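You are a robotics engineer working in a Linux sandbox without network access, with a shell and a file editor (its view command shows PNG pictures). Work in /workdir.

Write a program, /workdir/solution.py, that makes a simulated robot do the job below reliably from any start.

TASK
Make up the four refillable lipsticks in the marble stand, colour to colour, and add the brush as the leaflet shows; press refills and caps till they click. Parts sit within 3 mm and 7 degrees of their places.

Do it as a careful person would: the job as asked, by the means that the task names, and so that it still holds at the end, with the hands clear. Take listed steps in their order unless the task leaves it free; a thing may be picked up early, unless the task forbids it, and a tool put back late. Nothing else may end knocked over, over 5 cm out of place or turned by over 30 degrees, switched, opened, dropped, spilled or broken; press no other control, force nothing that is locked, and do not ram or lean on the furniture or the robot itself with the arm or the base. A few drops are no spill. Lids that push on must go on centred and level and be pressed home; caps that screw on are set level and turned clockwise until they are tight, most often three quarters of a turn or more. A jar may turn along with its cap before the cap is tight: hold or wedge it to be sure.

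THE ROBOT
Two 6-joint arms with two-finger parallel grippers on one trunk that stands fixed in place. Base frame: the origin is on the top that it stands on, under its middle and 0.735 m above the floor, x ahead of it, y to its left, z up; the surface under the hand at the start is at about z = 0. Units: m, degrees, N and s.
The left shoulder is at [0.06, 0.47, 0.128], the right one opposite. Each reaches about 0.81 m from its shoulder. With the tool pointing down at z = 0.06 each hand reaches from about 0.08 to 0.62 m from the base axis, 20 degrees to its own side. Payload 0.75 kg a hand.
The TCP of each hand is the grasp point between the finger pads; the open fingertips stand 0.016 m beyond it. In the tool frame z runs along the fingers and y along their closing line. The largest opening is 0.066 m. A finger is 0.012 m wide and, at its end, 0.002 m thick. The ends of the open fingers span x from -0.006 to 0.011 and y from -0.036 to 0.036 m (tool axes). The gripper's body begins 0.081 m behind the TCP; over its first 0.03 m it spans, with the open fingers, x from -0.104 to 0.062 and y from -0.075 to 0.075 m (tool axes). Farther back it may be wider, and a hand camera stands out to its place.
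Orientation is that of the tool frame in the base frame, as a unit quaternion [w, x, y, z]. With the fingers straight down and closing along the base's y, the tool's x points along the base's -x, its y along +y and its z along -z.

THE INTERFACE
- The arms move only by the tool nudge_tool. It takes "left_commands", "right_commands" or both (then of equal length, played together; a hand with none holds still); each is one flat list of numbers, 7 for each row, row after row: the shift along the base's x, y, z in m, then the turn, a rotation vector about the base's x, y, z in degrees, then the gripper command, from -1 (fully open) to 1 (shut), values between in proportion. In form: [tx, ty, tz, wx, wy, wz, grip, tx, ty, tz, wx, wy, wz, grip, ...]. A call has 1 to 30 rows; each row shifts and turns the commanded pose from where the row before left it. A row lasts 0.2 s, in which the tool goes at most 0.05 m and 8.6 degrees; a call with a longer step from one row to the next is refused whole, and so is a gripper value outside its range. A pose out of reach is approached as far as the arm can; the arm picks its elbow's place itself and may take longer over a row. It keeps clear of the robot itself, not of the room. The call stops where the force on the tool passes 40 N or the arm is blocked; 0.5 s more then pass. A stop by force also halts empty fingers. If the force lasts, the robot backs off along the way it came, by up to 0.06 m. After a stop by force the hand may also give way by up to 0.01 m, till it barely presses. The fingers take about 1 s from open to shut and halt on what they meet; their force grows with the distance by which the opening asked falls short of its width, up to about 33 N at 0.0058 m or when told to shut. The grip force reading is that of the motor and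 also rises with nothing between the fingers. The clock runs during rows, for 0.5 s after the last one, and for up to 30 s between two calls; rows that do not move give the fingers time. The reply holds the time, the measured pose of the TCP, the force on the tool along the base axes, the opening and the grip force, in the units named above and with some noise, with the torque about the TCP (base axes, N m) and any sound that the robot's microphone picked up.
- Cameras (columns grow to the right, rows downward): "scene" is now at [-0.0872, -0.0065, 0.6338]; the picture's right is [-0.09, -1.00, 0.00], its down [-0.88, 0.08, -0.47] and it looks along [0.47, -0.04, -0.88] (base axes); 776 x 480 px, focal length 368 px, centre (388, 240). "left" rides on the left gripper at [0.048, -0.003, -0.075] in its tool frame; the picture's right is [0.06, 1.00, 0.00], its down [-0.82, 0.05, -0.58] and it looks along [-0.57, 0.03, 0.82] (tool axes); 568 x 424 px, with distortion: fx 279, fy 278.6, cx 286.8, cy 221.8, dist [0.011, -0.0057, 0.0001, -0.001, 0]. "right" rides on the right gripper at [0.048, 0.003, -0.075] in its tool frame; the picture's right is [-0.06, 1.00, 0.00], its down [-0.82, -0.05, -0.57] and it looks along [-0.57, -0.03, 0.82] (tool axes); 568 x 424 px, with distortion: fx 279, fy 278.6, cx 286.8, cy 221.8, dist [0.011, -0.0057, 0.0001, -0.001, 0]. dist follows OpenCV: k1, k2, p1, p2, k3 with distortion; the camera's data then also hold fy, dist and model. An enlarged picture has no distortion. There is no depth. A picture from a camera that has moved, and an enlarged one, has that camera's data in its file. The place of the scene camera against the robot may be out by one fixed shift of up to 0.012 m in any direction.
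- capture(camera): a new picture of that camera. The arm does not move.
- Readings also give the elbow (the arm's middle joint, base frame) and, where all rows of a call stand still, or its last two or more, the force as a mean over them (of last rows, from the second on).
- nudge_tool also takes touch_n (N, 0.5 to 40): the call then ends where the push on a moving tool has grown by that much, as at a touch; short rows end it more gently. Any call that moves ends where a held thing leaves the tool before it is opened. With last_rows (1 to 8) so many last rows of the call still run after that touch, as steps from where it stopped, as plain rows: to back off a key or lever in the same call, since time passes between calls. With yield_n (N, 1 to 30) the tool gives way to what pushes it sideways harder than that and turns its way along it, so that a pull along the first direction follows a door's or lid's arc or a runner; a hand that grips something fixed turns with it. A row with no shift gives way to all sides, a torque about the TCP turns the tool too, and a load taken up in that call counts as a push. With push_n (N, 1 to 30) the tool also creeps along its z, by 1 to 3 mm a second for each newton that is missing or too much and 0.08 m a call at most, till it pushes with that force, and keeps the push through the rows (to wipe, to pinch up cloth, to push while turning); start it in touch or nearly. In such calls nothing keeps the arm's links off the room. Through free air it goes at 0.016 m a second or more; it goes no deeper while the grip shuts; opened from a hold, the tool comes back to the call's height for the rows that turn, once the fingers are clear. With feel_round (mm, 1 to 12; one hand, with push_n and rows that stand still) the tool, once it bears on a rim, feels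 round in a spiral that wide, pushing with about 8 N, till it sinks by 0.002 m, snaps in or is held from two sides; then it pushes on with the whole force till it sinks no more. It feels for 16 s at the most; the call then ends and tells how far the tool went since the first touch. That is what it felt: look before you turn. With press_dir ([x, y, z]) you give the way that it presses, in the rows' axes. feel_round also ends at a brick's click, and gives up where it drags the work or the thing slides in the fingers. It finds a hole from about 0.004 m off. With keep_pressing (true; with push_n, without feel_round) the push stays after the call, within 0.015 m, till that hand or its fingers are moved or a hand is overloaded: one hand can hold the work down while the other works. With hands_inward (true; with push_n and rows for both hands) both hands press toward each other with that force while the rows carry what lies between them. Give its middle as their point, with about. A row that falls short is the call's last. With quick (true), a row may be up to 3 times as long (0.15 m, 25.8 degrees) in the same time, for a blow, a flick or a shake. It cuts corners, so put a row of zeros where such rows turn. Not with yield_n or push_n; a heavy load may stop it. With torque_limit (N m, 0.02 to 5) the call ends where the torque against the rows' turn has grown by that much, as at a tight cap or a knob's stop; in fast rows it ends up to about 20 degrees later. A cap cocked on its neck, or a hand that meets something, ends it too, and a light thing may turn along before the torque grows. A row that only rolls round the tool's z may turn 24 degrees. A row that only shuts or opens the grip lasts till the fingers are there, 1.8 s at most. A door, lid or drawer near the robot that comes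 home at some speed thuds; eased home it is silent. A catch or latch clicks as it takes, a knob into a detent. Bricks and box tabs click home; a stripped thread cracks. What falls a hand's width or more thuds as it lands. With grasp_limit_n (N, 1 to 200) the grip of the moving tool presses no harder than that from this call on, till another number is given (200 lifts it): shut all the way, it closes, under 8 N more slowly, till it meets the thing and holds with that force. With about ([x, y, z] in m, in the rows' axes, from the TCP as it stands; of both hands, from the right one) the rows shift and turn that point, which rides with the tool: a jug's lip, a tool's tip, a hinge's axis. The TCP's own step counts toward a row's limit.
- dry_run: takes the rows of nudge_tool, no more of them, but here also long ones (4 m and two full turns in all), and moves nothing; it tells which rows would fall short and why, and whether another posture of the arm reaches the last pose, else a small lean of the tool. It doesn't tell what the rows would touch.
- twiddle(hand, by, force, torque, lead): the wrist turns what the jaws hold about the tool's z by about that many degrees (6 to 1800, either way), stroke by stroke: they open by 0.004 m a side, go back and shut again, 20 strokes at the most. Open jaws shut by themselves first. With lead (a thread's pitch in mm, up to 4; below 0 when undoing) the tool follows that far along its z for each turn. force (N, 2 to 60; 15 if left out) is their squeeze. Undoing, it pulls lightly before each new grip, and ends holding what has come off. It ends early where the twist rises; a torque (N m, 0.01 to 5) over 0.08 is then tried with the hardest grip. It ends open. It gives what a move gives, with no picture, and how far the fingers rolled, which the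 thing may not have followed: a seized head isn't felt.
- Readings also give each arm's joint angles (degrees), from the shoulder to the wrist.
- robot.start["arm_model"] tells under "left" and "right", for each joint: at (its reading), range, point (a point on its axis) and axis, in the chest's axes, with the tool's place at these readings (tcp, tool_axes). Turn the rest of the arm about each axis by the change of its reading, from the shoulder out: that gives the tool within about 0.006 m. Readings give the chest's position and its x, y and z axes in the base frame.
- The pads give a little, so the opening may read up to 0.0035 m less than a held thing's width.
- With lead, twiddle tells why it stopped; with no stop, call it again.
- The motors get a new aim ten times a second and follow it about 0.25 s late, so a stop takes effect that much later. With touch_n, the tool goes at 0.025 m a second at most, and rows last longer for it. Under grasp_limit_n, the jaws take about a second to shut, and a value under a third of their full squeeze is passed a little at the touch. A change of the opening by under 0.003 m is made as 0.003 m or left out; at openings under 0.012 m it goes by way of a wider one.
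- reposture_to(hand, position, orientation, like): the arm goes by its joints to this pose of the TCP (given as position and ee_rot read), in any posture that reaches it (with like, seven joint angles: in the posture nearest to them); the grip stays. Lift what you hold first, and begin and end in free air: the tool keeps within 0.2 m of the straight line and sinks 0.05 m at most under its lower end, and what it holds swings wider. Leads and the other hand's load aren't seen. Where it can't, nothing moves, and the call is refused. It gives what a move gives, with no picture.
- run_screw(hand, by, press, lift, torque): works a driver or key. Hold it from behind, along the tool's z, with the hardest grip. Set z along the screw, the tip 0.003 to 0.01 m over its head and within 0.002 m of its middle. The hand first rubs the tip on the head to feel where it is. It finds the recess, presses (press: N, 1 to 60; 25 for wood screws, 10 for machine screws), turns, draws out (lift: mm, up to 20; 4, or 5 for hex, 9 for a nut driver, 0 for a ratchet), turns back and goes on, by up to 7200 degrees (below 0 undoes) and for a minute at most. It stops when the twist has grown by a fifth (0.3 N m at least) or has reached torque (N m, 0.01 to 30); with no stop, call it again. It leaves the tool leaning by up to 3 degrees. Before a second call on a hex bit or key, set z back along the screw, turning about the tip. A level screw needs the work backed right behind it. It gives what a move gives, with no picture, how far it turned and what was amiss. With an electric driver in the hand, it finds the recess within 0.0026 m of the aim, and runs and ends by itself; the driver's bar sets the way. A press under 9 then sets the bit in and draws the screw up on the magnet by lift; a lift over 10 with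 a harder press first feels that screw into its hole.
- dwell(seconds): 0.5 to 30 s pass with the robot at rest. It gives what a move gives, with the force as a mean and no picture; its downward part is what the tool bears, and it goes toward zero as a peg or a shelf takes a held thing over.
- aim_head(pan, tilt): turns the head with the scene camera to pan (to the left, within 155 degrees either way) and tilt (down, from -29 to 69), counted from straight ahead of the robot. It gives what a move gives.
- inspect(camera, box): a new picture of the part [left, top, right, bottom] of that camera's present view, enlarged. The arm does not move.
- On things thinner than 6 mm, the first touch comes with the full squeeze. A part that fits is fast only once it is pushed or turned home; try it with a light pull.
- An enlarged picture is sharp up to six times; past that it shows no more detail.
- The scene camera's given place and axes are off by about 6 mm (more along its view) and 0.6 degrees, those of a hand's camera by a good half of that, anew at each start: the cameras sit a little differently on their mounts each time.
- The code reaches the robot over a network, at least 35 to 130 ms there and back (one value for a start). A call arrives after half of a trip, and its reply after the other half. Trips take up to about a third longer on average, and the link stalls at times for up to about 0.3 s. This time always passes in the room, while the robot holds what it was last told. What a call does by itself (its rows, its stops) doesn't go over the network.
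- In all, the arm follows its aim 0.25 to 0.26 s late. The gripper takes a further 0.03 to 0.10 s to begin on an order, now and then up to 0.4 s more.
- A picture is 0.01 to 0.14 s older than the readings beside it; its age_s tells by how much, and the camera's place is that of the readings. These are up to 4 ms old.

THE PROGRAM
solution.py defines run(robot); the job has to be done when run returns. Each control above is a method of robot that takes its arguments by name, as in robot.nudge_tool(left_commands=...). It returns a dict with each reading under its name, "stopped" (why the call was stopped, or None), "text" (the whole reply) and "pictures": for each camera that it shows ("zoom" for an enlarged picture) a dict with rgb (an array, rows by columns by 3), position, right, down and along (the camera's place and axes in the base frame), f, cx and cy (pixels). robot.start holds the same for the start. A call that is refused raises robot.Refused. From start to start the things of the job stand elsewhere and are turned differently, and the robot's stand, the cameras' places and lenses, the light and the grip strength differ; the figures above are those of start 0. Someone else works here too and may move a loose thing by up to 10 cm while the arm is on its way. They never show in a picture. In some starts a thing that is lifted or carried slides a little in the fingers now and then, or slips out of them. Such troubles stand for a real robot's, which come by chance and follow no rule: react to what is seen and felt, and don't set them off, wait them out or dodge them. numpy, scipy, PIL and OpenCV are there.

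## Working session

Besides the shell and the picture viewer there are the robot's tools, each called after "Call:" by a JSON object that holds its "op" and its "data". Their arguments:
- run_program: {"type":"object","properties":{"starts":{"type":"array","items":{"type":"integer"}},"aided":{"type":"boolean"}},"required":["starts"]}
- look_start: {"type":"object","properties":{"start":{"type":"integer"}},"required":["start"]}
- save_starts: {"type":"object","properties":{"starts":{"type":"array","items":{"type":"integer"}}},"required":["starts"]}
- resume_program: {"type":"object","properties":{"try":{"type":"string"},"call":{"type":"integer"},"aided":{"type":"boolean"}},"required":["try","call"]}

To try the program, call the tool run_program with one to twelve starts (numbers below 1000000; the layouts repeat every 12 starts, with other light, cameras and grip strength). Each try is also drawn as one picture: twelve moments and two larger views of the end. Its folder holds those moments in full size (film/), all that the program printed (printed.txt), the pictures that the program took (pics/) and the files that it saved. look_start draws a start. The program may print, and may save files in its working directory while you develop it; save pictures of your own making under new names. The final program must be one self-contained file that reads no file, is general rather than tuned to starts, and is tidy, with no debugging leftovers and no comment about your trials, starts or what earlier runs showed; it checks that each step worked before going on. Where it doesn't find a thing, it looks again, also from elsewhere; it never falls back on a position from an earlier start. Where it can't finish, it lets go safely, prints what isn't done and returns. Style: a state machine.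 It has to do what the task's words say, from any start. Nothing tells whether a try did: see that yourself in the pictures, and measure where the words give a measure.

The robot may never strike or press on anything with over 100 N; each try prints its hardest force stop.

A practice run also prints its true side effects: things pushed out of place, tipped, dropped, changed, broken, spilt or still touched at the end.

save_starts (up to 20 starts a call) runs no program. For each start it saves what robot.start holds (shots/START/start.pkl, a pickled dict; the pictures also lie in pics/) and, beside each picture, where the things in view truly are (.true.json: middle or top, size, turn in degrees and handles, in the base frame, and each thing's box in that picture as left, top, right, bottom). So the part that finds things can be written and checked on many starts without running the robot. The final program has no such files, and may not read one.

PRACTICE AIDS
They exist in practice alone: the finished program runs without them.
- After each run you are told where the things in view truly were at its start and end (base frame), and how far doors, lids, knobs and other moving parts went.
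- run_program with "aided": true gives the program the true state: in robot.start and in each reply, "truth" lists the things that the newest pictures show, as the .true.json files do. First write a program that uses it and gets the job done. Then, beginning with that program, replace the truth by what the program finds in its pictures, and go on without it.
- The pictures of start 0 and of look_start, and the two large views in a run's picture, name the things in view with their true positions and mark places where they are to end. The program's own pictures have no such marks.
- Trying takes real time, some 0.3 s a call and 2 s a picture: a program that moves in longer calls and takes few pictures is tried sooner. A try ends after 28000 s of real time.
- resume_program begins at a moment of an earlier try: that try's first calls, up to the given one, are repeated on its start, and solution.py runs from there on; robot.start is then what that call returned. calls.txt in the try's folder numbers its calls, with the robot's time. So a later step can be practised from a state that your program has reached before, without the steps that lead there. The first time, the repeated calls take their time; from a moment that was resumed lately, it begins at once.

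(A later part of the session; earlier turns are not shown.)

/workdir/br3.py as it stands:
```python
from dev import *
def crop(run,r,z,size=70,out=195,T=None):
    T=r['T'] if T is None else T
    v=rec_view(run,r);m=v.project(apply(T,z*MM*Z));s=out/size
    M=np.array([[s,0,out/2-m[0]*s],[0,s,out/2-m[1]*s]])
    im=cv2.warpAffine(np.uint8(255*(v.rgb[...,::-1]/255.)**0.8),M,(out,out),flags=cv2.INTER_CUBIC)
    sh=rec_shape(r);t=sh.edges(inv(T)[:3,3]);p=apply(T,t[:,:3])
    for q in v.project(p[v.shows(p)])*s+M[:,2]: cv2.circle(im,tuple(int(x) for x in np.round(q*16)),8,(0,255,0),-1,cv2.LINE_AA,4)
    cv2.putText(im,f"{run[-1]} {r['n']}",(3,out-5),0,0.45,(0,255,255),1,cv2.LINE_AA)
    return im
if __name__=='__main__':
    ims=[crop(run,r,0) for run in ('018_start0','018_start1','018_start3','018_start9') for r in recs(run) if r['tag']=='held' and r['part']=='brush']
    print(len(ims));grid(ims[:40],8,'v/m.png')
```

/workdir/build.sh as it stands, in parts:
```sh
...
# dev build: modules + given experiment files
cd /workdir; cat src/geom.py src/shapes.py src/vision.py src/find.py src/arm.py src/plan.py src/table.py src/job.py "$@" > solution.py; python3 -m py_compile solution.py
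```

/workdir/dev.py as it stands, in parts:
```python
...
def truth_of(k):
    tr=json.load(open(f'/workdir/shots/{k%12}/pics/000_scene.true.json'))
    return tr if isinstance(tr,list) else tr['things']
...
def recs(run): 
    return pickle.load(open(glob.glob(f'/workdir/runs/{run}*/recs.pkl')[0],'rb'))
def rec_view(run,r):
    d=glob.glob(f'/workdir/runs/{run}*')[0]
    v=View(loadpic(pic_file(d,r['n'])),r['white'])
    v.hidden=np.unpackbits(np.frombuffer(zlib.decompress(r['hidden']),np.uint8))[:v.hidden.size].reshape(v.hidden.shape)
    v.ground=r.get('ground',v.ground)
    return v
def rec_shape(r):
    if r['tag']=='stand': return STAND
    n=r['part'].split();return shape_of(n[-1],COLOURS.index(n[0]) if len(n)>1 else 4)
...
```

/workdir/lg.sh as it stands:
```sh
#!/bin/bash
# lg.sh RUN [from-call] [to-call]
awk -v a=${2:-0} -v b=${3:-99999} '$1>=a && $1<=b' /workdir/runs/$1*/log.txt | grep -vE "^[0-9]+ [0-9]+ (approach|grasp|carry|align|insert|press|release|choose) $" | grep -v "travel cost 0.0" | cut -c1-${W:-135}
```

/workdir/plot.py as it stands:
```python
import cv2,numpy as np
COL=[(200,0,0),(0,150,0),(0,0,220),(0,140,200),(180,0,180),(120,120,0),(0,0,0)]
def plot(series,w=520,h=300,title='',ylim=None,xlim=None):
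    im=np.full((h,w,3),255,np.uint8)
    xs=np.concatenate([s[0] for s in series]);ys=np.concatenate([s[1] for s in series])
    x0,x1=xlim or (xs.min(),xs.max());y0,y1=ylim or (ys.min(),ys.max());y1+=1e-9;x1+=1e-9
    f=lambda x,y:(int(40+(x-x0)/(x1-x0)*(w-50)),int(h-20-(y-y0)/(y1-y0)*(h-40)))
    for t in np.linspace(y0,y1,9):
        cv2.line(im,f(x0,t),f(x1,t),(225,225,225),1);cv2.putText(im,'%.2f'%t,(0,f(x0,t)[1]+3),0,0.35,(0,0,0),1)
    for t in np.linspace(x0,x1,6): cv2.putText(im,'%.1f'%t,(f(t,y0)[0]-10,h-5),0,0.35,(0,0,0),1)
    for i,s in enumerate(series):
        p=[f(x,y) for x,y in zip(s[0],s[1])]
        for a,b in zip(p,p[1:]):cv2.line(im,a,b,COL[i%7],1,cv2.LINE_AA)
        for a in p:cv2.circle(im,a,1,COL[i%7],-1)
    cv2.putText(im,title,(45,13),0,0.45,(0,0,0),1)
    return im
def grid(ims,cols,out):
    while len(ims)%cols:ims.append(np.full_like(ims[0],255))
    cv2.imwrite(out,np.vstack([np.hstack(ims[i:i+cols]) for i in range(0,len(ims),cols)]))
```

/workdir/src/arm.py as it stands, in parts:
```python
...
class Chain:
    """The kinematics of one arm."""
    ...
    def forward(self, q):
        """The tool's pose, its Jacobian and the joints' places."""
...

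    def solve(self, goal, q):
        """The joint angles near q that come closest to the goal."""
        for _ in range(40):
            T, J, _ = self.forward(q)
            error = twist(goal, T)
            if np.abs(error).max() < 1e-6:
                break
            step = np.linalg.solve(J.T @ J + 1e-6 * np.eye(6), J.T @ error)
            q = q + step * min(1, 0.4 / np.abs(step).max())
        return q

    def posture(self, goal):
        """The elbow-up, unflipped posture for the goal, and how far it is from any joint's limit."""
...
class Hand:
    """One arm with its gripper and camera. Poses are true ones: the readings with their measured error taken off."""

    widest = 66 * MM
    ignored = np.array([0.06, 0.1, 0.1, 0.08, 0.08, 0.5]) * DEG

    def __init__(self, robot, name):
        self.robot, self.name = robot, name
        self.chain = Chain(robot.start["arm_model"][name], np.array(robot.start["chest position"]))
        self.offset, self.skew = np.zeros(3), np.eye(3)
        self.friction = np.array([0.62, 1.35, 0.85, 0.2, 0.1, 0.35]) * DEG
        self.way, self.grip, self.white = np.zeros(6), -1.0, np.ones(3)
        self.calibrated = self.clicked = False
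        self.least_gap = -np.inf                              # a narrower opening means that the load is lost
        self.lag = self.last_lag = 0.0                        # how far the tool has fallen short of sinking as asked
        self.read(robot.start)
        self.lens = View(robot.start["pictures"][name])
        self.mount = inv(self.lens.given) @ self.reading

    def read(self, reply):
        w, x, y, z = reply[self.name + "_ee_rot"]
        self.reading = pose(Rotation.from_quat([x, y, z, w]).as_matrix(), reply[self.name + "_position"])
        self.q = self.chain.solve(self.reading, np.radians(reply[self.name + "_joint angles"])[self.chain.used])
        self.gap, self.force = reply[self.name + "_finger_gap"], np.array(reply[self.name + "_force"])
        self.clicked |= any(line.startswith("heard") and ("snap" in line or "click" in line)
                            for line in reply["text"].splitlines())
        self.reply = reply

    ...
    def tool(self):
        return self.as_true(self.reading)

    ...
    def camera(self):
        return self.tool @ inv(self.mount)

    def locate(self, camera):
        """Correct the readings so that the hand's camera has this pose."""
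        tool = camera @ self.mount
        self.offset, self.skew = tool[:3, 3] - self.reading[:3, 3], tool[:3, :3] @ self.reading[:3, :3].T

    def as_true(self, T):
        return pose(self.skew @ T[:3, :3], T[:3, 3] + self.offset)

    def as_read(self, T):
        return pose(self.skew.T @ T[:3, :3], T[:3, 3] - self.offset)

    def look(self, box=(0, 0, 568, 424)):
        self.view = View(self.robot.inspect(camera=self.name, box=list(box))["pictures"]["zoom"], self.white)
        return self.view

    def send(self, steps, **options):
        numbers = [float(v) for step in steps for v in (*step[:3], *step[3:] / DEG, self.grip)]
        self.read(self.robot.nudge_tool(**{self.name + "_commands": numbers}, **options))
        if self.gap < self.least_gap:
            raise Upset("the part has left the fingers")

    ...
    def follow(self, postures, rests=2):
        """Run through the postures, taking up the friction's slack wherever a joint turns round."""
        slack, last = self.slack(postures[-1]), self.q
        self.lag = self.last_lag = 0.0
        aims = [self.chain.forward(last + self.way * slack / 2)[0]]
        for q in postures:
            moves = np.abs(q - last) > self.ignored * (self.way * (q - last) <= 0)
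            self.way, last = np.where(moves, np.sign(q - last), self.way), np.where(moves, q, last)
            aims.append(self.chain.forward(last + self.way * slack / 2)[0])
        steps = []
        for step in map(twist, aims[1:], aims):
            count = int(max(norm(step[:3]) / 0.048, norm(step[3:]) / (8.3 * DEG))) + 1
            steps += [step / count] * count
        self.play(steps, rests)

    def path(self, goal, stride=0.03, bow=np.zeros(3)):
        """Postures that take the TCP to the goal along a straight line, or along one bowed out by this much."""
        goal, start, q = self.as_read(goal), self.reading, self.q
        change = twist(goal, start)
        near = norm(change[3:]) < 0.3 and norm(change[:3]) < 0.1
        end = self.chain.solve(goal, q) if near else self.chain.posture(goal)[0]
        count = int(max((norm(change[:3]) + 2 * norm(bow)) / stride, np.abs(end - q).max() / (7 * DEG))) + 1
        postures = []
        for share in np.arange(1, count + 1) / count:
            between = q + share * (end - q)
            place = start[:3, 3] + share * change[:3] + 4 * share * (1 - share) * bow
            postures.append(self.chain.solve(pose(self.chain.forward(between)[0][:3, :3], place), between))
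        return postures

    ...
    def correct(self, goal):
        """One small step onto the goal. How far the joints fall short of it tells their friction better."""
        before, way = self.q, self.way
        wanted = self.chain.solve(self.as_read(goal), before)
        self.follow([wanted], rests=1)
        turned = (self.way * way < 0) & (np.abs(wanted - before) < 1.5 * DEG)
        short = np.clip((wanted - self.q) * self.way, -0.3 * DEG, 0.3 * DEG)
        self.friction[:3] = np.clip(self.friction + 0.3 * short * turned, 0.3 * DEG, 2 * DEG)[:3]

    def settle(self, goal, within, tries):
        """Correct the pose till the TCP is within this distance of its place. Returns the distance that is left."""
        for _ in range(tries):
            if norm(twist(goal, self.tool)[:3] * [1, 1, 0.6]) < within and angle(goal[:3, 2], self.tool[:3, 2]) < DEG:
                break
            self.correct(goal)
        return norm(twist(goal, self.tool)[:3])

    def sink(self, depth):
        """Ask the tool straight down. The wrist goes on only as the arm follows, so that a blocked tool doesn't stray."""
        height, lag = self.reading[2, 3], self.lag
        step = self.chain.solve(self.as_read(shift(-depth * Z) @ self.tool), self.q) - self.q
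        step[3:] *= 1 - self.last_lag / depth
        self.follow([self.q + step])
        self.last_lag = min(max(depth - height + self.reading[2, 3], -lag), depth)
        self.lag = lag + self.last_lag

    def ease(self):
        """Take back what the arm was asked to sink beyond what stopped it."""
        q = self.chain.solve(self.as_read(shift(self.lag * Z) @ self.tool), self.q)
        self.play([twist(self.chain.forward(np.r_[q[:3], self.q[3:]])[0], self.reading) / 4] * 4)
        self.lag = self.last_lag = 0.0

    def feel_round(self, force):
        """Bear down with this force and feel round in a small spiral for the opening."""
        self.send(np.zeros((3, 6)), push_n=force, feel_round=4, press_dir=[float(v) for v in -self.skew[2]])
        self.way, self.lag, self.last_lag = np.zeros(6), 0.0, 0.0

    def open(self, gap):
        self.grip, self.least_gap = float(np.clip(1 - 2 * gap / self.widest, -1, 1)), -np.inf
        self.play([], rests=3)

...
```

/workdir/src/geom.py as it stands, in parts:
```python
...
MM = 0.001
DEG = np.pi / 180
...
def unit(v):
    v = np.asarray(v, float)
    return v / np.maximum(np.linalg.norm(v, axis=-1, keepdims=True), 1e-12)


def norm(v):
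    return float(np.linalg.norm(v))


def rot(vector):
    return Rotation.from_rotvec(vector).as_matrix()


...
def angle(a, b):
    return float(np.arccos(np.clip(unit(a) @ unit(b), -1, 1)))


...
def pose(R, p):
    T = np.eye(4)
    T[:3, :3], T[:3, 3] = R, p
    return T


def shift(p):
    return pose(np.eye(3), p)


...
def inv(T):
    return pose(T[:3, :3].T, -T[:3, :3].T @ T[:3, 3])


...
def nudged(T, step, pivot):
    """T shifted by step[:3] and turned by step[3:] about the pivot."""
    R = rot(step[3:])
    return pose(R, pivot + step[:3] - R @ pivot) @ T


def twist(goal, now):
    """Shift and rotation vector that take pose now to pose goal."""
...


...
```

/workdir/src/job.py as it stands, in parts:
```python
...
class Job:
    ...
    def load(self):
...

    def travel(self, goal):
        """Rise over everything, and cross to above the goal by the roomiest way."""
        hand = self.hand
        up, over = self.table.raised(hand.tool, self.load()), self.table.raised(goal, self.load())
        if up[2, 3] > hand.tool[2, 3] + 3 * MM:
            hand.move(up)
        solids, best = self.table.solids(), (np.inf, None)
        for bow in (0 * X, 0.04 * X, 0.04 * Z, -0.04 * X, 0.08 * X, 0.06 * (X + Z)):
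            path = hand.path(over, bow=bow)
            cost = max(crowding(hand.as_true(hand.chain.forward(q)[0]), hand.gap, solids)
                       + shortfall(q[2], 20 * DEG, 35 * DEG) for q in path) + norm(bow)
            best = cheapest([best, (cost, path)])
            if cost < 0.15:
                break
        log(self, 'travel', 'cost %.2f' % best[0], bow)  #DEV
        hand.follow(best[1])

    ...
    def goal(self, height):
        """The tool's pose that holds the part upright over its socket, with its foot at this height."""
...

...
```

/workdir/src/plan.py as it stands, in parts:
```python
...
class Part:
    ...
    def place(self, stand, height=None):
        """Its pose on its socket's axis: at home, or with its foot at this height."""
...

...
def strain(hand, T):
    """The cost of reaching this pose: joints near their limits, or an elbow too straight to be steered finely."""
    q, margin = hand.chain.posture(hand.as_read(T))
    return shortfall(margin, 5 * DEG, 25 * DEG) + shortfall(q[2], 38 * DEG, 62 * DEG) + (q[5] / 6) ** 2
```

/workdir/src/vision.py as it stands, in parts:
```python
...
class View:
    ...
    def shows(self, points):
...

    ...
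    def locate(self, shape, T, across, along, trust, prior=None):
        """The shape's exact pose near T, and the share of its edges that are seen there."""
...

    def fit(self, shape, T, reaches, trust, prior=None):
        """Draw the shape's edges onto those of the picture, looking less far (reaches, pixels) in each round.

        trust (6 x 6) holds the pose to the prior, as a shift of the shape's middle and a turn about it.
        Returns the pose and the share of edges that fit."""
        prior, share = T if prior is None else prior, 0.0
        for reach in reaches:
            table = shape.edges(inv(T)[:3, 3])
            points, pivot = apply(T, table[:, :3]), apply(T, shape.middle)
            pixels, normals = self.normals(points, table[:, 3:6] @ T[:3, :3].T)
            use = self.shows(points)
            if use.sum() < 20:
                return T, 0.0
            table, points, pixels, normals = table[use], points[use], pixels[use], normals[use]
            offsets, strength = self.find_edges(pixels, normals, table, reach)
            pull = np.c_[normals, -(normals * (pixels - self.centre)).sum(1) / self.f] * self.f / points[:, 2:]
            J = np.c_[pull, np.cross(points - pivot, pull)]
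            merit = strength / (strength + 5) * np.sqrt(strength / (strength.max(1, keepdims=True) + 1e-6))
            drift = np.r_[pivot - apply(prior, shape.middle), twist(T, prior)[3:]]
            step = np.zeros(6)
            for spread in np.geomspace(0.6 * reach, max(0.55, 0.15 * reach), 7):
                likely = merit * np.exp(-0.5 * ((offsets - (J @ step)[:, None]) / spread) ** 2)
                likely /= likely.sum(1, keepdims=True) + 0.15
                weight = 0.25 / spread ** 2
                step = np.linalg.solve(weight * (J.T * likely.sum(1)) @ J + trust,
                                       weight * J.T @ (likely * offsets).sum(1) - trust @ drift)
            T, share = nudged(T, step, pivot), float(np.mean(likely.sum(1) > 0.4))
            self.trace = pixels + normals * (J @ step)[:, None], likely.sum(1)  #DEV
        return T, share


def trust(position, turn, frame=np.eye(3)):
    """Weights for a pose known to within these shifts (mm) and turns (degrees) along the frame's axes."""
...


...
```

```bash
cd /workdir && export OMP_NUM_THREADS=1 && cat > jo.py <<'E'
from dev import *
from scipy.optimize import least_squares
for s in (0,1,3,9):
    run=f'018_start{s}';st=pickle.load(open(f'shots/{s}/start.pkl','rb'))
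    R=[r for r in recs(run) if r['tag']=='stand' and float(r['text'].split()[3])>0.6]
    tr=[t for t in truth_of(s) if 'stand' in t['name']][0]
    S=pose(rot(Z*tr['yaw']*DEG),[*tr['centre'][:2],0.026])
    for hand in ('left','right'):
        ch=Chain(st['arm_model'][hand],np.array(st['chest position']))
        D=[(r['n'],r['part'],ch.posture(r['reading'])[0],S@inv(r['T'])@r['mount'],r['reading']) for r in R if r['hand']==hand]
        def model(p,q):
            T,J,pts=ch.forward(q)
            reach=norm((T[:3,3]-pts[0])[:2])
            return ch.forward(q+p[:6])[0]
        def res(p,D): return np.concatenate([twist(d[3],pose(rot(Z*p[8]),[p[6],p[7],0])@model(p,d[2]))/[2*MM,2*MM,2*MM,.5*DEG,.5*DEG,.5*DEG] for d in D]+[p[:6]/(3*DEG),p[6:8]/MM,p[8:]/(0.3*DEG)])
        A=[d for d in D if d[1]!='brush'];p=least_squares(res,np.zeros(9),args=(A,)).x
        pa=least_squares(res,np.zeros(9),args=(D,)).x
        e=lambda p,d:twist(d[3],pose(rot(Z*p[8]),[p[6],p[7],0])@model(p,d[2]))/U
        print(run,hand,'dq',p[:6]/DEG,'all',pa[:6]/DEG)
        print('   raw rms',np.sqrt(np.mean([(twist(d[3],d[4])/U)**2 for d in A],0)),'fit rms',np.sqrt(np.mean([e(p,d)**2 for d in A],0)))
        for d in [d for d in D if d[1]=='brush'][:3]: print('   ',d[0],np.round(d[2]/DEG),'raw',twist(d[3],d[4])/U,'pred',e(p,d),'all',e(pa,d))
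E
python3 jo.py
```

```text
018_start0 left dq [-1.01 -1.04  0.97  4.75 -1.5  -0.89] all [-1.01 -1.04  0.97  4.75 -1.5  -0.89]
   raw rms [7.36 1.31 2.63 2.39 4.23 1.29] fit rms [0.46 0.59 0.35 0.23 0.32 0.07]
018_start0 right dq [-0.3   0.2  -0.3  -0.33  0.84 -3.69] all [-0.25 -0.08  0.15 -0.41  0.6  -3.45]
   raw rms [3.71 1.73 0.53 0.77 0.77 3.67] fit rms [1.2  0.39 0.39 0.21 0.69 0.11]
    452 [ 96. -15. 134. -64.  41. -88.] raw [ 5.37 -0.48  1.24 -2.19 -2.6   2.18] pred [ 0.5  -0.59 -0.11 -0.05  0.24  0.51] all [ 0.54  0.11  0.96 -0.11  0.08  0.17]
    455 [ 95.  -7. 143. -86.  32. -60.] raw [ 3.98  0.26  0.54 -1.74 -3.41  2.28] pred [-0.98 -1.   -1.32 -0.1  -0.33  0.4 ] all [-0.75  0.2  -0.29 -0.04 -0.57  0.08]
    472 [ 96.  -6. 145. -91.  32. -52.] raw [ 5.14 -0.7   1.91 -1.76 -2.44  2.4 ] pred [ 0.3  -2.25 -0.12 -0.24  0.69  0.5 ] all [ 0.48 -0.95  0.91 -0.17  0.43  0.17]
018_start1 left dq [-1.15  0.12 -0.07  1.32  2.03 -0.85] all [-1.15  0.12 -0.07  1.32  2.03 -0.85]
   raw rms [4.77 8.09 1.56 1.83 1.64 0.41] fit rms [0.69 0.49 0.28 0.24 0.18 0.08]
018_start1 right dq [ 1.98  0.61 -0.74 -5.71 -0.14  2.36] all [ 2.09  0.72 -0.84 -5.98 -0.31  1.93]
   raw rms [3.96 2.36 4.3  1.43 5.47 0.94] fit rms [1.16 0.48 0.34 0.35 0.71 0.09]
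    493 [104. -21. 139. -65.  42. -82.] raw [-17.65  17.71  16.68   0.21  -5.43   4.22] pred [-7.62  5.6   4.35 -2.3  -2.32  0.8 ] all [-5.11  4.73  3.8  -2.19 -1.87  0.55]
    498 [101. -21. 143. -71.  41. -76.] raw [-20.44  16.75  15.2    0.58  -6.45   4.15] pred [-9.66  3.45  3.32 -1.68 -3.46  0.29] all [-7.06  2.65  2.87 -1.53 -3.04  0.03]
    501 [ 98.  -9. 149. -89.  33. -52.] raw [-15.94  14.14   7.29   1.48  -1.51   5.35] pred [-1.58  0.03  0.06 -0.27  0.5   0.5 ] all [ 1.17 -0.61  0.06 -0.08  0.84  0.17]
018_start3 left dq [-0.58  0.09 -0.52  1.65  0.48 -0.63] all [-0.58  0.09 -0.52  1.65  0.48 -0.63]
   raw rms [1.76 1.04 1.77 0.48 1.68 0.64] fit rms [1.32 0.91 0.3  0.41 0.67 0.16]
018_start3 right dq [ 0.28  0.4  -0.42 -1.22  0.88 -0.02] all [ 0.22  0.29 -0.22 -1.15  0.82 -0.09]
   raw rms [1.97 1.11 1.56 1.15 1.2  0.83] fit rms [0.9  0.47 0.53 0.45 0.63 0.16]
    458 [ 97. -15. 134. -64.  43. -88.] raw [ 2.07  1.57  1.78 -0.36 -1.74  0.26] pred [ 0.08 -0.96 -0.93 -0.17 -0.25 -0.13] all [-0.22 -0.37 -0.21 -0.07 -0.29 -0.13]
    461 [ 96.  -6. 142. -83.  34. -63.] raw [ 2.51  2.45  1.55 -0.15 -1.56  0.55] pred [ 1.07 -1.28 -1.04 -0.2  -0.07 -0.21] all [ 0.76 -0.5  -0.47 -0.08 -0.11 -0.2 ]
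    473 [103.  -9. 145. -80.  40. -59.] raw [ 2.88  2.14  2.38 -0.13 -1.3   0.66] pred [ 1.67 -1.71 -0.66 -0.33  0.17 -0.12] all [ 1.22 -0.95 -0.05 -0.2   0.14 -0.1 ]
018_start9 left dq [-1.14 -1.23  0.95  6.38 -2.44 -1.11] all [-1.14 -1.23  0.95  6.38 -2.44 -1.11]
   raw rms [11.44  3.75  4.53  3.53  5.87  1.71] fit rms [1.91 0.92 0.98 0.33 0.93 0.21]
018_start9 right dq [ 0.96  0.56 -0.42 -3.34  0.86  0.91] all [ 0.65  0.41 -0.16 -3.04  0.72  0.3 ]
   raw rms [3.56 1.71 2.63 1.56 3.07 0.96] fit rms [0.88 0.22 0.38 0.21 0.57 0.06]
    456 [ 92. -22. 140. -65.  32. -92.] raw [-16.58   8.96   5.93  -2.22  -8.65   0.72] pred [-15.81   4.03   1.48  -2.19  -5.95  -0.7 ] all [-16.85   5.27   2.85  -1.84  -5.86  -0.63]
    459 [  81.  -12.  150. -109.   16.  -47.] raw [-1.04  3.92  2.72 -0.5  -2.19  2.28] pred [ 2.04 -2.48  0.08 -0.58  0.02 -0.13] all [ 1.1  -0.72  1.17 -0.24  0.12  0.  ]
    463 [ 91. -10. 148. -95.  28. -57.] raw [-0.95  4.76  2.93 -0.06 -2.05  2.2 ] pred [ 2.56 -2.53 -1.14 -0.5   0.22 -0.2 ] all [ 1.32 -0.8   0.01 -0.08  0.32 -0.06]
```

```bash
cd /workdir && W=120 ./lg.sh 018_start3 46 80 | cut -c1-110; echo; ./lg.sh 018_start3 314 330 | cut -c1-120; echo;  ./lg.sh 018_start9 350 368 | cut -c1-120; cat src/geom.py | sed -n 1,99p
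```

```text
46 83 stand 0.88
46 83 check plum case 0.56 [-0.4 0.8 0.5 0.5 1.1 -0.0]
46 83 plan petal case cost 0.31 left lean 0
50 92 part 0.69 [1.5 -1.1 -1.4 1.0 -0.5 0.2]
52 93 part 0.57 [-0.2 0.4 -0.9 1.3 -0.8 0.5]
54 97 at [-0.5 -1.0 -0.1 -0.1 0.4 0.5]
55 99 shut 23.0 33.0
58 102 held 0.87 [0.7 0.0 0.3 -0.0 5.3 -0.0]
58 102 use cost 0.36 True
59 106 over [82.0 26.0 77.7 -2.5 72.1 9.6]
60 106 held 0.84 [0.3 0.2 -0.1 -0.5 0.5 0.0]
60 106 stand 0.86
60 106 foot [-1.3 1.0 44.3] [-2.2 0.9 43.9] tilt 2.4
63 109 held 0.77 [0.4 -0.0 -1.9 0.1 -3.6 -0.0]
63 109 stand 0.86
63 109 foot [0.9 0.4 6.6] [1.5 0.5 8.9] tilt 4.1
67 114 held 0.76 [5.1 -0.8 -1.8 1.6 11.0 -0.2]
67 114 stand 0.91
67 114 foot [0.5 -0.2 6.2] [-1.7 5.1 7.8] tilt 11.4
67 114 withdraw 
70 118 held 0.86 [-5.5 0.6 3.6 -1.4 -7.5 0.2]
70 118 use cost 0.40 True
71 120 over [81.8 24.5 77.9 -2.7 71.9 9.9]
72 120 held 0.88 [0.1 0.0 -0.0 -0.1 0.1 0.0]
72 120 stand 0.84
72 120 foot [0.5 0.1 55.8] [-0.6 -0.0 55.7] tilt 1.4
75 123 held 0.74 [0.4 0.0 -2.2 -0.1 -3.7 0.0]
75 123 stand 0.88
75 123 foot [0.3 0.6 6.8] [1.6 1.0 8.8] tilt 3.5
78 127 held 0.75 [0.0 0.0 -0.1 0.0 -0.2 -0.0]
78 127 stand 0.89
78 127 foot [0.5 0.2 7.6] [0.3 0.5 7.8] tilt 0.2
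78 127 aim 
79 130 push [-0.1 1.2 3.2] [0.2 0.2 1.3] 2.3 lag 1.2 False
80 131 corrected [-0.5 0.8 2.9]

315 457 held 0.92 [0.0 -0.1 -0.0 0.1 0.0 -0.0]
315 457 stand 0.80
315 457 foot [0.7 0.7 63.4] [1.0 1.1 63.9] tilt 0.4
315 457 aim 
316 459 push [1.1 1.0 60.3] [1.9 -8.3 0.2] 0.0 lag 3.4 False
317 460 push [0.7 3.6 51.6] [1.8 -0.9 1.0] 0.8 lag 1.7 False
318 461 corrected [-0.0 -0.2 48.2]
319 462 push [-0.1 0.5 47.1] [1.8 -8.8 0.9] 0.7 lag 0.4 False
319 462 lower 
320 463 push [0.5 0.5 41.9] [0.9 0.8 4.9] 4.7 lag 1.2 False
321 464 push [0.9 0.1 41.8] [1.2 -4.3 11.5] 11.3 lag 7.1 False
321 464 BLOCKED 
321 464 feel 
323 ! stopped in row 3 (left hand): it sank and bears again, or is held from two sides; the commanded pose is now the me
323 478 felt [-0.9 1.0 18.8] [-0.4 2.7 2.1]
323 478 lower 
324 479 push [-0.8 -0.2 18.1] [0.7 -3.6 11.3] 11.1 lag 2.3 False
325 480 push [-0.7 -0.0 17.9] [0.6 -4.8 11.1] 10.9 lag 5.1 False
326 482 push [-0.4 0.6 17.9] [0.6 -0.3 11.2] 11.0 lag 8.1 False
327 483 push [-0.3 1.2 17.9] [-0.2 1.6 13.8] 13.6 lag 11.1 False
328 484 push [0.1 1.3 17.7] [-0.1 -0.5 14.2] 14.0 lag 13.9 False
329 ! None ['heard: snap']
329 485 push [-0.9 1.5 17.2] [0.3 -0.4 17.6] 17.4 lag 16.4 True
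329 485 pressed plum cap 17.4 True
330 487 ease [-0.9 1.4 17.4] [-0.2 5.7 4.5]

350 519 held 0.95 [-0.0 -0.1 0.1 0.1 0.0 -0.0]
350 519 stand 0.77
350 519 foot [-0.4 0.3 65.0] [-3.2 2.3 66.4] tilt 1.4
352 520 held 0.94 [0.0 0.0 -0.0 -0.0 0.0 0.0]
352 520 stand 0.78
352 520 foot [0.5 0.6 67.0] [2.2 1.7 67.6] tilt 0.8
352 520 aim 
353 522 corrected [-0.1 -0.6 64.4]
354 523 push [-0.3 -0.0 57.9] [-0.7 -1.0 1.7] 4.0 lag 0.5 False
355 524 push [-0.5 0.3 50.8] [0.4 -1.6 2.9] 5.2 lag 0.4 False
356 526 push [-0.5 0.8 47.0] [0.3 -1.7 1.7] 4.0 lag 0.4 False
356 526 lower 
357 527 push [0.2 -0.8 42.8] [1.6 -1.1 5.4] 7.7 lag 2.2 False
358 528 push [0.7 -0.8 40.1] [0.7 -1.6 7.2] 9.5 lag 5.5 False
358 528 BLOCKED 
358 528 feel 
360 ! stopped in row 3 (left hand): it sank and bears again, or is held from two sides; the commanded pose is now the me
360 538 felt [-1.4 -5.0 16.7] [0.1 1.4 1.7]
360 538 lower 
360 538 pressed petal cap 4.0 True
361 540 ease [-1.4 -5.0 16.9] [-0.7 2.2 -0.1]
364 544 stand 0.95
364 544 check petal cap 0.84 [1.4 0.4 -1.6 -0.2 2.3 0.0]
364 544 plan coral cap cost 0.09 left lean 7
import itertools
from collections import namedtuple

import cv2
import numpy as np
from scipy.ndimage import gaussian_filter1d, maximum_filter
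from scipy.optimize import least_squares
from scipy.spatial.transform import Rotation

MM = 0.001
DEG = np.pi / 180
X, Y, Z = np.eye(3)


# ---------------------------------------------------------------- geometry

def unit(v):
    v = np.asarray(v, float)
    return v / np.maximum(np.linalg.norm(v, axis=-1, keepdims=True), 1e-12)


def norm(v):
    return float(np.linalg.norm(v))


def rot(vector):
    return Rotation.from_rotvec(vector).as_matrix()


def rotvec(R):
    return Rotation.from_matrix(R).as_rotvec()


def angle(a, b):
    return float(np.arccos(np.clip(unit(a) @ unit(b), -1, 1)))


def swing(a, b):
    """The least rotation that takes direction a to direction b."""
    axis = np.cross(a, b)
    if norm(axis) < 1e-9:
        axis = np.cross(a, X if abs(unit(a)[0]) < 0.9 else Y)
    return rot(unit(axis) * angle(a, b))


def pose(R, p):
    T = np.eye(4)
    T[:3, :3], T[:3, 3] = R, p
    return T


def shift(p):
    return pose(np.eye(3), p)


def spun(degrees):
    return pose(rot(Z * degrees * DEG), 0)


def levelled(T):
    """The same pose of a round part, turned about its axis till its y lies level."""
    return pose(rot(Z * heading(T[:3, 2])) @ rot(Y * angle(T[:3, 2], Z)), T[:3, 3])


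def inv(T):
    return pose(T[:3, :3].T, -T[:3, :3].T @ T[:3, 3])


def apply(T, points):
    return np.asarray(points) @ T[:3, :3].T + T[:3, 3]


def nudged(T, step, pivot):
    """T shifted by step[:3] and turned by step[3:] about the pivot."""
    R = rot(step[3:])
    return pose(R, pivot + step[:3] - R @ pivot) @ T


def twist(goal, now):
    """Shift and rotation vector that take pose now to pose goal."""
    return np.r_[goal[:3, 3] - now[:3, 3], rotvec(goal[:3, :3] @ now[:3, :3].T)]


def cheapest(options):
    return min(options, key=lambda option: option[0])


def likeliest(options):
    return max(options, key=lambda option: option[0])


def heading(v):
    return float(np.arctan2(v[1], v[0]))


def wrap(a):
    return (a + np.pi) % (2 * np.pi) - np.pi
```

```bash
cd /workdir && mkdir -p v/src_018 && cp src/*.py v/src_018/ && python3 - <<'E'
import re
def sub(f,a,b,n=1):
    s=open(f).read(); assert s.count(a)>=1,(f,a); open(f,'w').write(s.replace(a,b) if n==0 else s.replace(a,b,n))
f='src/arm.py'
sub(f,'''    def solve(self, goal, q):''','''    def mended(self, bend, q, T):
        """This chain with its joints bent by these angles, then shifted and its tool turned to have pose T at q."""
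        other = copy.copy(self)
        other.zero = self.zero - bend
        now = other.forward(q)[0]
        other.points = self.points + T[:3, 3] - now[:3, 3]
        other.tool = shift(T[:3, 3] - now[:3, 3]) @ self.tool @ pose(now[:3, :3].T @ T[:3, :3], 0)
        return other

    def solve(self, goal, q):''')
sub(f,'''    """One arm with its gripper and camera. Poses are true ones: the readings with their measured error taken off."""
''','''    """One arm with its gripper and camera. Readings and commands go by the arm's given model; all other poses are
    true ones, and go by a chain that is mended from what the camera sees."""
''')
sub(f,'''    ignored = np.array([0.06, 0.1, 0.1, 0.08, 0.08, 0.5]) * DEG
''','''    ignored = np.array([0.06, 0.1, 0.1, 0.08, 0.08, 0.5]) * DEG
    drift = np.diag([0.1 * DEG] * 6 + [0.5 * MM] * 3) ** 2
    noise = np.diag([1.5 * MM] * 3 + [0.5 * DEG] * 3) ** 2
''')
sub(f,'''        self.chain = Chain(robot.start["arm_model"][name], np.array(robot.start["chest position"]))
        self.offset, self.skew = np.zeros(3), np.eye(3)
''','''        self.chain = self.model = Chain(robot.start["arm_model"][name], np.array(robot.start["chest position"]))
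        self.fault = np.zeros(9)                              # the errors of the joints' readings, and a shift
        self.doubt = np.diag(np.r_[np.array([1.2, 1, 1, 4, 2, 2]) * DEG, np.array([15, 15, 2]) * MM]) ** 2
''')
sub(f,'''        self.q = self.chain.solve(self.reading, np.radians(reply[self.name + "_joint angles"])[self.chain.used])''',
'''        self.q = self.model.solve(self.reading, np.radians(reply[self.name + "_joint angles"])[self.model.used])''')
sub(f,"        return self.as_true(self.reading)","        return self.chain.forward(self.q)[0]")
s=open(f).read()
a=s.index("    def locate(self, camera):");b=s.index("    def look(self, box")
s=s[:a]+'''    def locate(self, camera):
        """Learn the readings' errors (by a Kalman filter) from this true pose of the camera, and mend the chain."""
        tool = camera @ self.mount
        T, J, _ = self.model.forward(self.q + self.fault[:6])
        H = np.c_[J, np.eye(6, 3)]
        gain = self.doubt @ H.T @ np.linalg.inv(H @ self.doubt @ H.T + self.noise)
        self.fault += gain @ twist(tool, shift(self.fault[6:]) @ T)
        self.doubt += self.drift - gain @ H @ self.doubt
        self.chain = self.model.mended(self.fault[:6], self.q, tool)

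'''+s[b:]
open(f,'w').write(s)
sub(f,"aims = [self.chain.forward(last + self.way * slack / 2)[0]]","aims = [self.model.forward(last + self.way * slack / 2)[0]]")
sub(f,"aims.append(self.chain.forward(last + self.way * slack / 2)[0])","aims.append(self.model.forward(last + self.way * slack / 2)[0])")
sub(f,"goal, start, q = self.as_read(goal), self.reading, self.q","start, q = self.tool, self.q")
sub(f,"self.chain.solve(self.as_read(goal), before)","self.chain.solve(goal, before)")
sub(f,"self.chain.solve(self.as_read(shift(-depth * Z) @ self.tool), self.q)","self.chain.solve(shift(-depth * Z) @ self.tool, self.q)")
sub(f,"height, lag = self.reading[2, 3], self.lag","height, lag = self.tool[2, 3], self.lag")
sub(f,"depth - height + self.reading[2, 3]","depth - height + self.tool[2, 3]")
sub(f,"self.chain.solve(self.as_read(shift(self.lag * Z) @ self.tool), self.q)","self.chain.solve(shift(self.lag * Z) @ self.tool, self.q)")
sub(f,"twist(self.chain.forward(np.r_[q[:3], self.q[3:]])[0], self.reading)","twist(self.model.forward(np.r_[q[:3], self.q[3:]])[0], self.reading)")
sub(f,'''        self.send(np.zeros((3, 6)), push_n=force, feel_round=4, press_dir=[float(v) for v in -self.skew[2]])''',
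'''        down = -self.reading[:3, :3] @ self.tool[2, :3]
        self.send(np.zeros((3, 6)), push_n=force, feel_round=4, press_dir=[float(v) for v in down])''')
sub(f,'''        """Correct the pose till the TCP is within this distance of its place. Returns the distance that is left."""
        for _ in range(tries):
            if norm(twist(goal, self.tool)[:3] * [1, 1, 0.6]) < within and angle(goal[:3, 2], self.tool[:3, 2]) < DEG:
                break
''','''        """Correct the pose till the TCP is within this distance of its place, or the hand bears on something.
        Returns the distance that is left."""
        for _ in range(tries):
            close = norm(twist(goal, self.tool)[:3] * [1, 1, 0.6]) < within
            if close and angle(goal[:3, 2], self.tool[:3, 2]) < DEG or self.force[2] > 12:
                break
''')
sub('src/plan.py',"hand.chain.posture(hand.as_read(T))","hand.chain.posture(T)")
sub('src/job.py',"hand.as_true(hand.chain.forward(q)[0])","hand.chain.forward(q)[0]")
sub('src/geom.py',"import itertools\n","import copy\nimport itertools\n")
sub('src/geom.py',"from scipy.optimize import least_squares\n","")
f='src/vision.py'
sub(f,'''        trust (6 x 6) holds the pose to the prior, as a shift of the shape's middle and a turn about it.
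''','''        trust (6 x 6) holds the pose to the prior, as a shift of the shape's middle and a turn about it. Dark flanks
        that run along the line of sight mirror their background and look thinner; that is a seventh unknown.
''')
sub(f,"        prior, share = T if prior is None else prior, 0.0\n","        prior, share, trust = T if prior is None else prior, 0.0, block_diag(trust, 1)\n")
sub(f,'''            pixels, normals = self.normals(points, table[:, 3:6] @ T[:3, :3].T)
            use = self.shows(points)
            if use.sum() < 20:
                return T, 0.0
            table, points, pixels, normals = table[use], points[use], pixels[use], normals[use]
''','''            use = self.shows(points)
            if use.sum() < 20:
                return T, 0.0
            table, points, tangents = table[use], points[use], table[use, 3:6] @ T[:3, :3].T
            pixels, normals = self.normals(points, tangents)
''')
sub(f,"J = np.c_[pull, np.cross(points - pivot, pull)]","J = np.c_[pull, np.cross(points - pivot, pull), table[:, 9] * (unit(points) * tangents).sum(1) ** 8]")
sub(f,"twist(T, prior)[3:]]\n            step = np.zeros(6)","twist(T, prior)[3:], 0]\n            step = np.zeros(7)")
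sub(f,"T, share = nudged(T, step, pivot)","T, share = nudged(T, step[:6], pivot)")
sub('src/geom.py',"from scipy.ndimage","from scipy.linalg import block_diag\nfrom scipy.ndimage")
E
grep -n "as_read\|as_true\|least_squares\|skew" src/*.py; export OMP_NUM_THREADS=1; python3 br4.py | sed -n 15,18p
cat > br5.py <<'E'
from br3 import *
HIDE=len(sys.argv)>1
ims=[]
for run in ('018_start0','018_start1','018_start3','018_start9'):
    prev=None
    for r in recs(run):
        if r['tag']=='held' and r['part']=='brush':
            v=rec_view(run,r);sh=rec_shape(r);frame=r['mount'][:3,:3]
            T=prev if prev is not None and norm(twist(r['T'],prev)[3:])<5*DEG else r['T']
            T0=T
            for _ in range(4):
                start,(T,share)=T,v.locate(sh,T,3*MM,6*MM,trust([5,1,5],[1,3,1],frame))
                if norm(twist(T,start)[:3])<0.7*MM: break
            h=inv(r['mount'])@T;cam=inv(r['mount'])
            tool=r['stand']  # truth check of depth
            print(run[-1],r['n'],'%.2f'%share,'foot',h[:3,3]/MM,'lean %.1f'%(angle(h[:3,2],-Z)/DEG),'side %.1f'%(h[1,2]/DEG),'axis at x=3.5: z %.1f'%((h[2,3]+(3.5*MM-h[0,3])/h[0,2]*h[2,2])/MM))
            prev=T;ims.append(crop(run,r,0,T=T))
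grid(ims[:40],8,'v/m.png')
E
python3 br5.py
```

```text
   ('flank', 88, 1) 12 med 0.15 sd 0.05 str 27.2
[-0.05 -0.3   2.38  0.    0.    0.  ] [ 0.26  0.14  1.34  0.2   0.07 -0.03] 0.8487394957983193
[-0.71 -3.6   4.76  0.    0.    0.  ] [-0.07 -1.44  0.33  0.94 -0.08 -0.03] 0.8099173553719008
[2.84 0.89 7.14 0.   0.   0.  ] [ 0.1   1.05  9.14 -0.6  -1.46  0.51] 0.4789915966386555
0 449 0.91 foot [-42.17  -0.26  39.57] lean 53.0 side 0.1 axis at x=3.5: z 5.2
0 452 0.86 foot [-42.22  -0.03  39.74] lean 53.0 side 0.0 axis at x=3.5: z 5.3
0 455 0.89 foot [-39.85  -0.86  43.54] lean 50.3 side 0.5 axis at x=3.5: z 7.5
0 472 0.83 foot [-43.38  -1.12  46.33] lean 47.5 side 0.9 axis at x=3.5: z 3.4
0 475 0.79 foot [-38.3   -0.63  45.48] lean 45.9 side 0.6 axis at x=3.5: z 5.0
0 487 0.93 foot [-35.09   0.03  33.08] lean 54.6 side -0.6 axis at x=3.5: z 5.6
0 490 0.91 foot [-33.75  -0.05  34.91] lean 53.2 side -0.5 axis at x=3.5: z 7.0
1 477 0.93 foot [-40.86  -0.6   35.86] lean 56.5 side 0.6 axis at x=3.5: z 6.5
1 480 0.78 foot [-42.92  -0.76  38.41] lean 57.2 side 0.5 axis at x=3.5: z 8.4
1 490 0.88 foot [-42.83  -0.2   38.07] lean 57.1 side 0.0 axis at x=3.5: z 8.1
1 493 0.85 foot [-43.89  -0.55  39.05] lean 57.3 side 0.4 axis at x=3.5: z 8.6
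1 496 0.83 foot [-44.36  -1.11  39.22] lean 57.6 side 0.7 axis at x=3.5: z 8.9
1 498 0.85 foot [-43.94   0.04  39.01] lean 57.5 side 0.0 axis at x=3.5: z 8.7
1 501 0.80 foot [-44.24  -0.36  39.13] lean 57.6 side 0.3 axis at x=3.5: z 8.8
1 504 0.85 foot [-42.51  -0.36  41.  ] lean 55.9 side 0.3 axis at x=3.5: z 9.9
1 515 0.78 foot [-41.71   0.27  34.31] lean 59.3 side -0.6 axis at x=3.5: z 7.5
1 518 0.90 foot [-40.01   0.57  31.67] lean 61.4 side -0.8 axis at x=3.5: z 8.0
1 533 0.73 foot [-42.05  -0.83  31.86] lean 61.3 side 0.9 axis at x=3.5: z 6.9
1 536 0.94 foot [-35.77  -0.51  29.01] lean 63.5 side 0.7 axis at x=3.5: z 9.4
1 539 0.95 foot [-35.31  -0.51  30.04] lean 62.8 side 0.7 axis at x=3.5: z 10.1
1 559 0.83 foot [-46.75  -0.32  15.13] lean 83.4 side 0.3 axis at x=3.5: z 9.3
3 455 0.94 foot [-43.88  -0.19  40.73] lean 53.3 side 0.1 axis at x=3.5: z 5.5
3 458 0.89 foot [-43.88  -0.13  40.79] lean 53.3 side 0.1 axis at x=3.5: z 5.5
3 461 0.87 foot [-41.44  -0.35  42.96] lean 51.1 side 0.2 axis at x=3.5: z 6.7
9 452 0.82 foot [-42.13  -0.78  39.51] lean 54.9 side 0.5 axis at x=3.5: z 7.5
9 456 0.83 foot [-41.88  -0.68  39.45] lean 54.7 side 0.5 axis at x=3.5: z 7.3
9 459 0.80 foot [-38.67  -1.12  41.05] lean 52.1 side 0.8 axis at x=3.5: z 8.2
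9 463 0.86 foot [-38.4   -1.11  41.15] lean 51.9 side 0.8 axis at x=3.5: z 8.3
9 473 0.90 foot [-37.09  -0.98  32.6 ] lean 60.7 side 0.5 axis at x=3.5: z 9.9
9 476 0.87 foot [-37.07  -0.64  32.83] lean 60.7 side 0.3 axis at x=3.5: z 10.0
9 479 0.92 foot [-38.    -0.35  31.24] lean 61.9 side 0.1 axis at x=3.5: z 9.1
9 482 0.88 foot [-38.91  -0.25  30.02] lean 62.9 side 0.0 axis at x=3.5: z 8.4
9 496 0.88 foot [-38.09  -1.21  22.5 ] lean 70.8 side 1.5 axis at x=3.5: z 8.0
9 498 0.92 foot [-37.25  -1.21  23.92] lean 69.4 side 1.5 axis at x=3.5: z 8.6
9 507 0.86 foot [-37.84  -0.    24.75] lean 67.3 side -0.2 axis at x=3.5: z 7.5
9 509 0.89 foot [-33.13  -0.1   23.01] lean 67.8 side -0.2 axis at x=3.5: z 8.1
9 512 0.91 foot [-33.19  -0.12  22.91] lean 67.9 side -0.1 axis at x=3.5: z 8.0
9 519 0.88 foot [-33.26  -0.31  20.87] lean 73.6 side -0.2 axis at x=3.5: z 10.0
9 525 1.00 foot [-35.25   0.07  15.6 ] lean 78.1 side -0.4 axis at x=3.5: z 7.4
9 548 0.97 foot [-57.51  -0.16   8.88] lean 93.9 side 0.0 axis at x=3.5: z 13.0
9 550 0.95 foot [-57.51  -0.2    8.91] lean 93.9 side 0.1 axis at x=3.5: z 13.0
9 577 0.94 foot [-39.38  -0.44  44.34] lean 57.0 side 0.3 axis at x=3.5: z 16.5
9 581 0.94 foot [-39.79  -0.47  44.76] lean 57.3 side 0.2 axis at x=3.5: z 17.0
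9 585 0.93 foot [-36.16   0.14  45.01] lean 56.5 side -0.6 axis at x=3.5: z 18.7
9 589 0.90 foot [-33.76  -0.47  49.16] lean 50.5 side 0.1 axis at x=3.5: z 18.5
9 592 0.87 foot [-33.75  -0.4   49.21] lean 50.5 side 0.1 axis at x=3.5: z 18.5
9 643 0.88 foot [-4.24  0.46 84.03] lean 2.9 side -0.8 axis at x=3.5: z -73.7
9 646 0.80 foot [-4.56  0.31 85.17] lean 2.6 side -0.6 axis at x=3.5: z -97.9
9 649 0.76 foot [-3.44 -0.08 85.38] lean 1.8 side -0.3 axis at x=3.5: z -133.4
9 651 0.88 foot [-5.7  -0.33 82.03] lean 4.4 side -0.1 axis at x=3.5: z -38.2
9 654 0.87 foot [-5.76 -0.42 81.73] lean 4.5 side -0.0 axis at x=3.5: z -35.3
```

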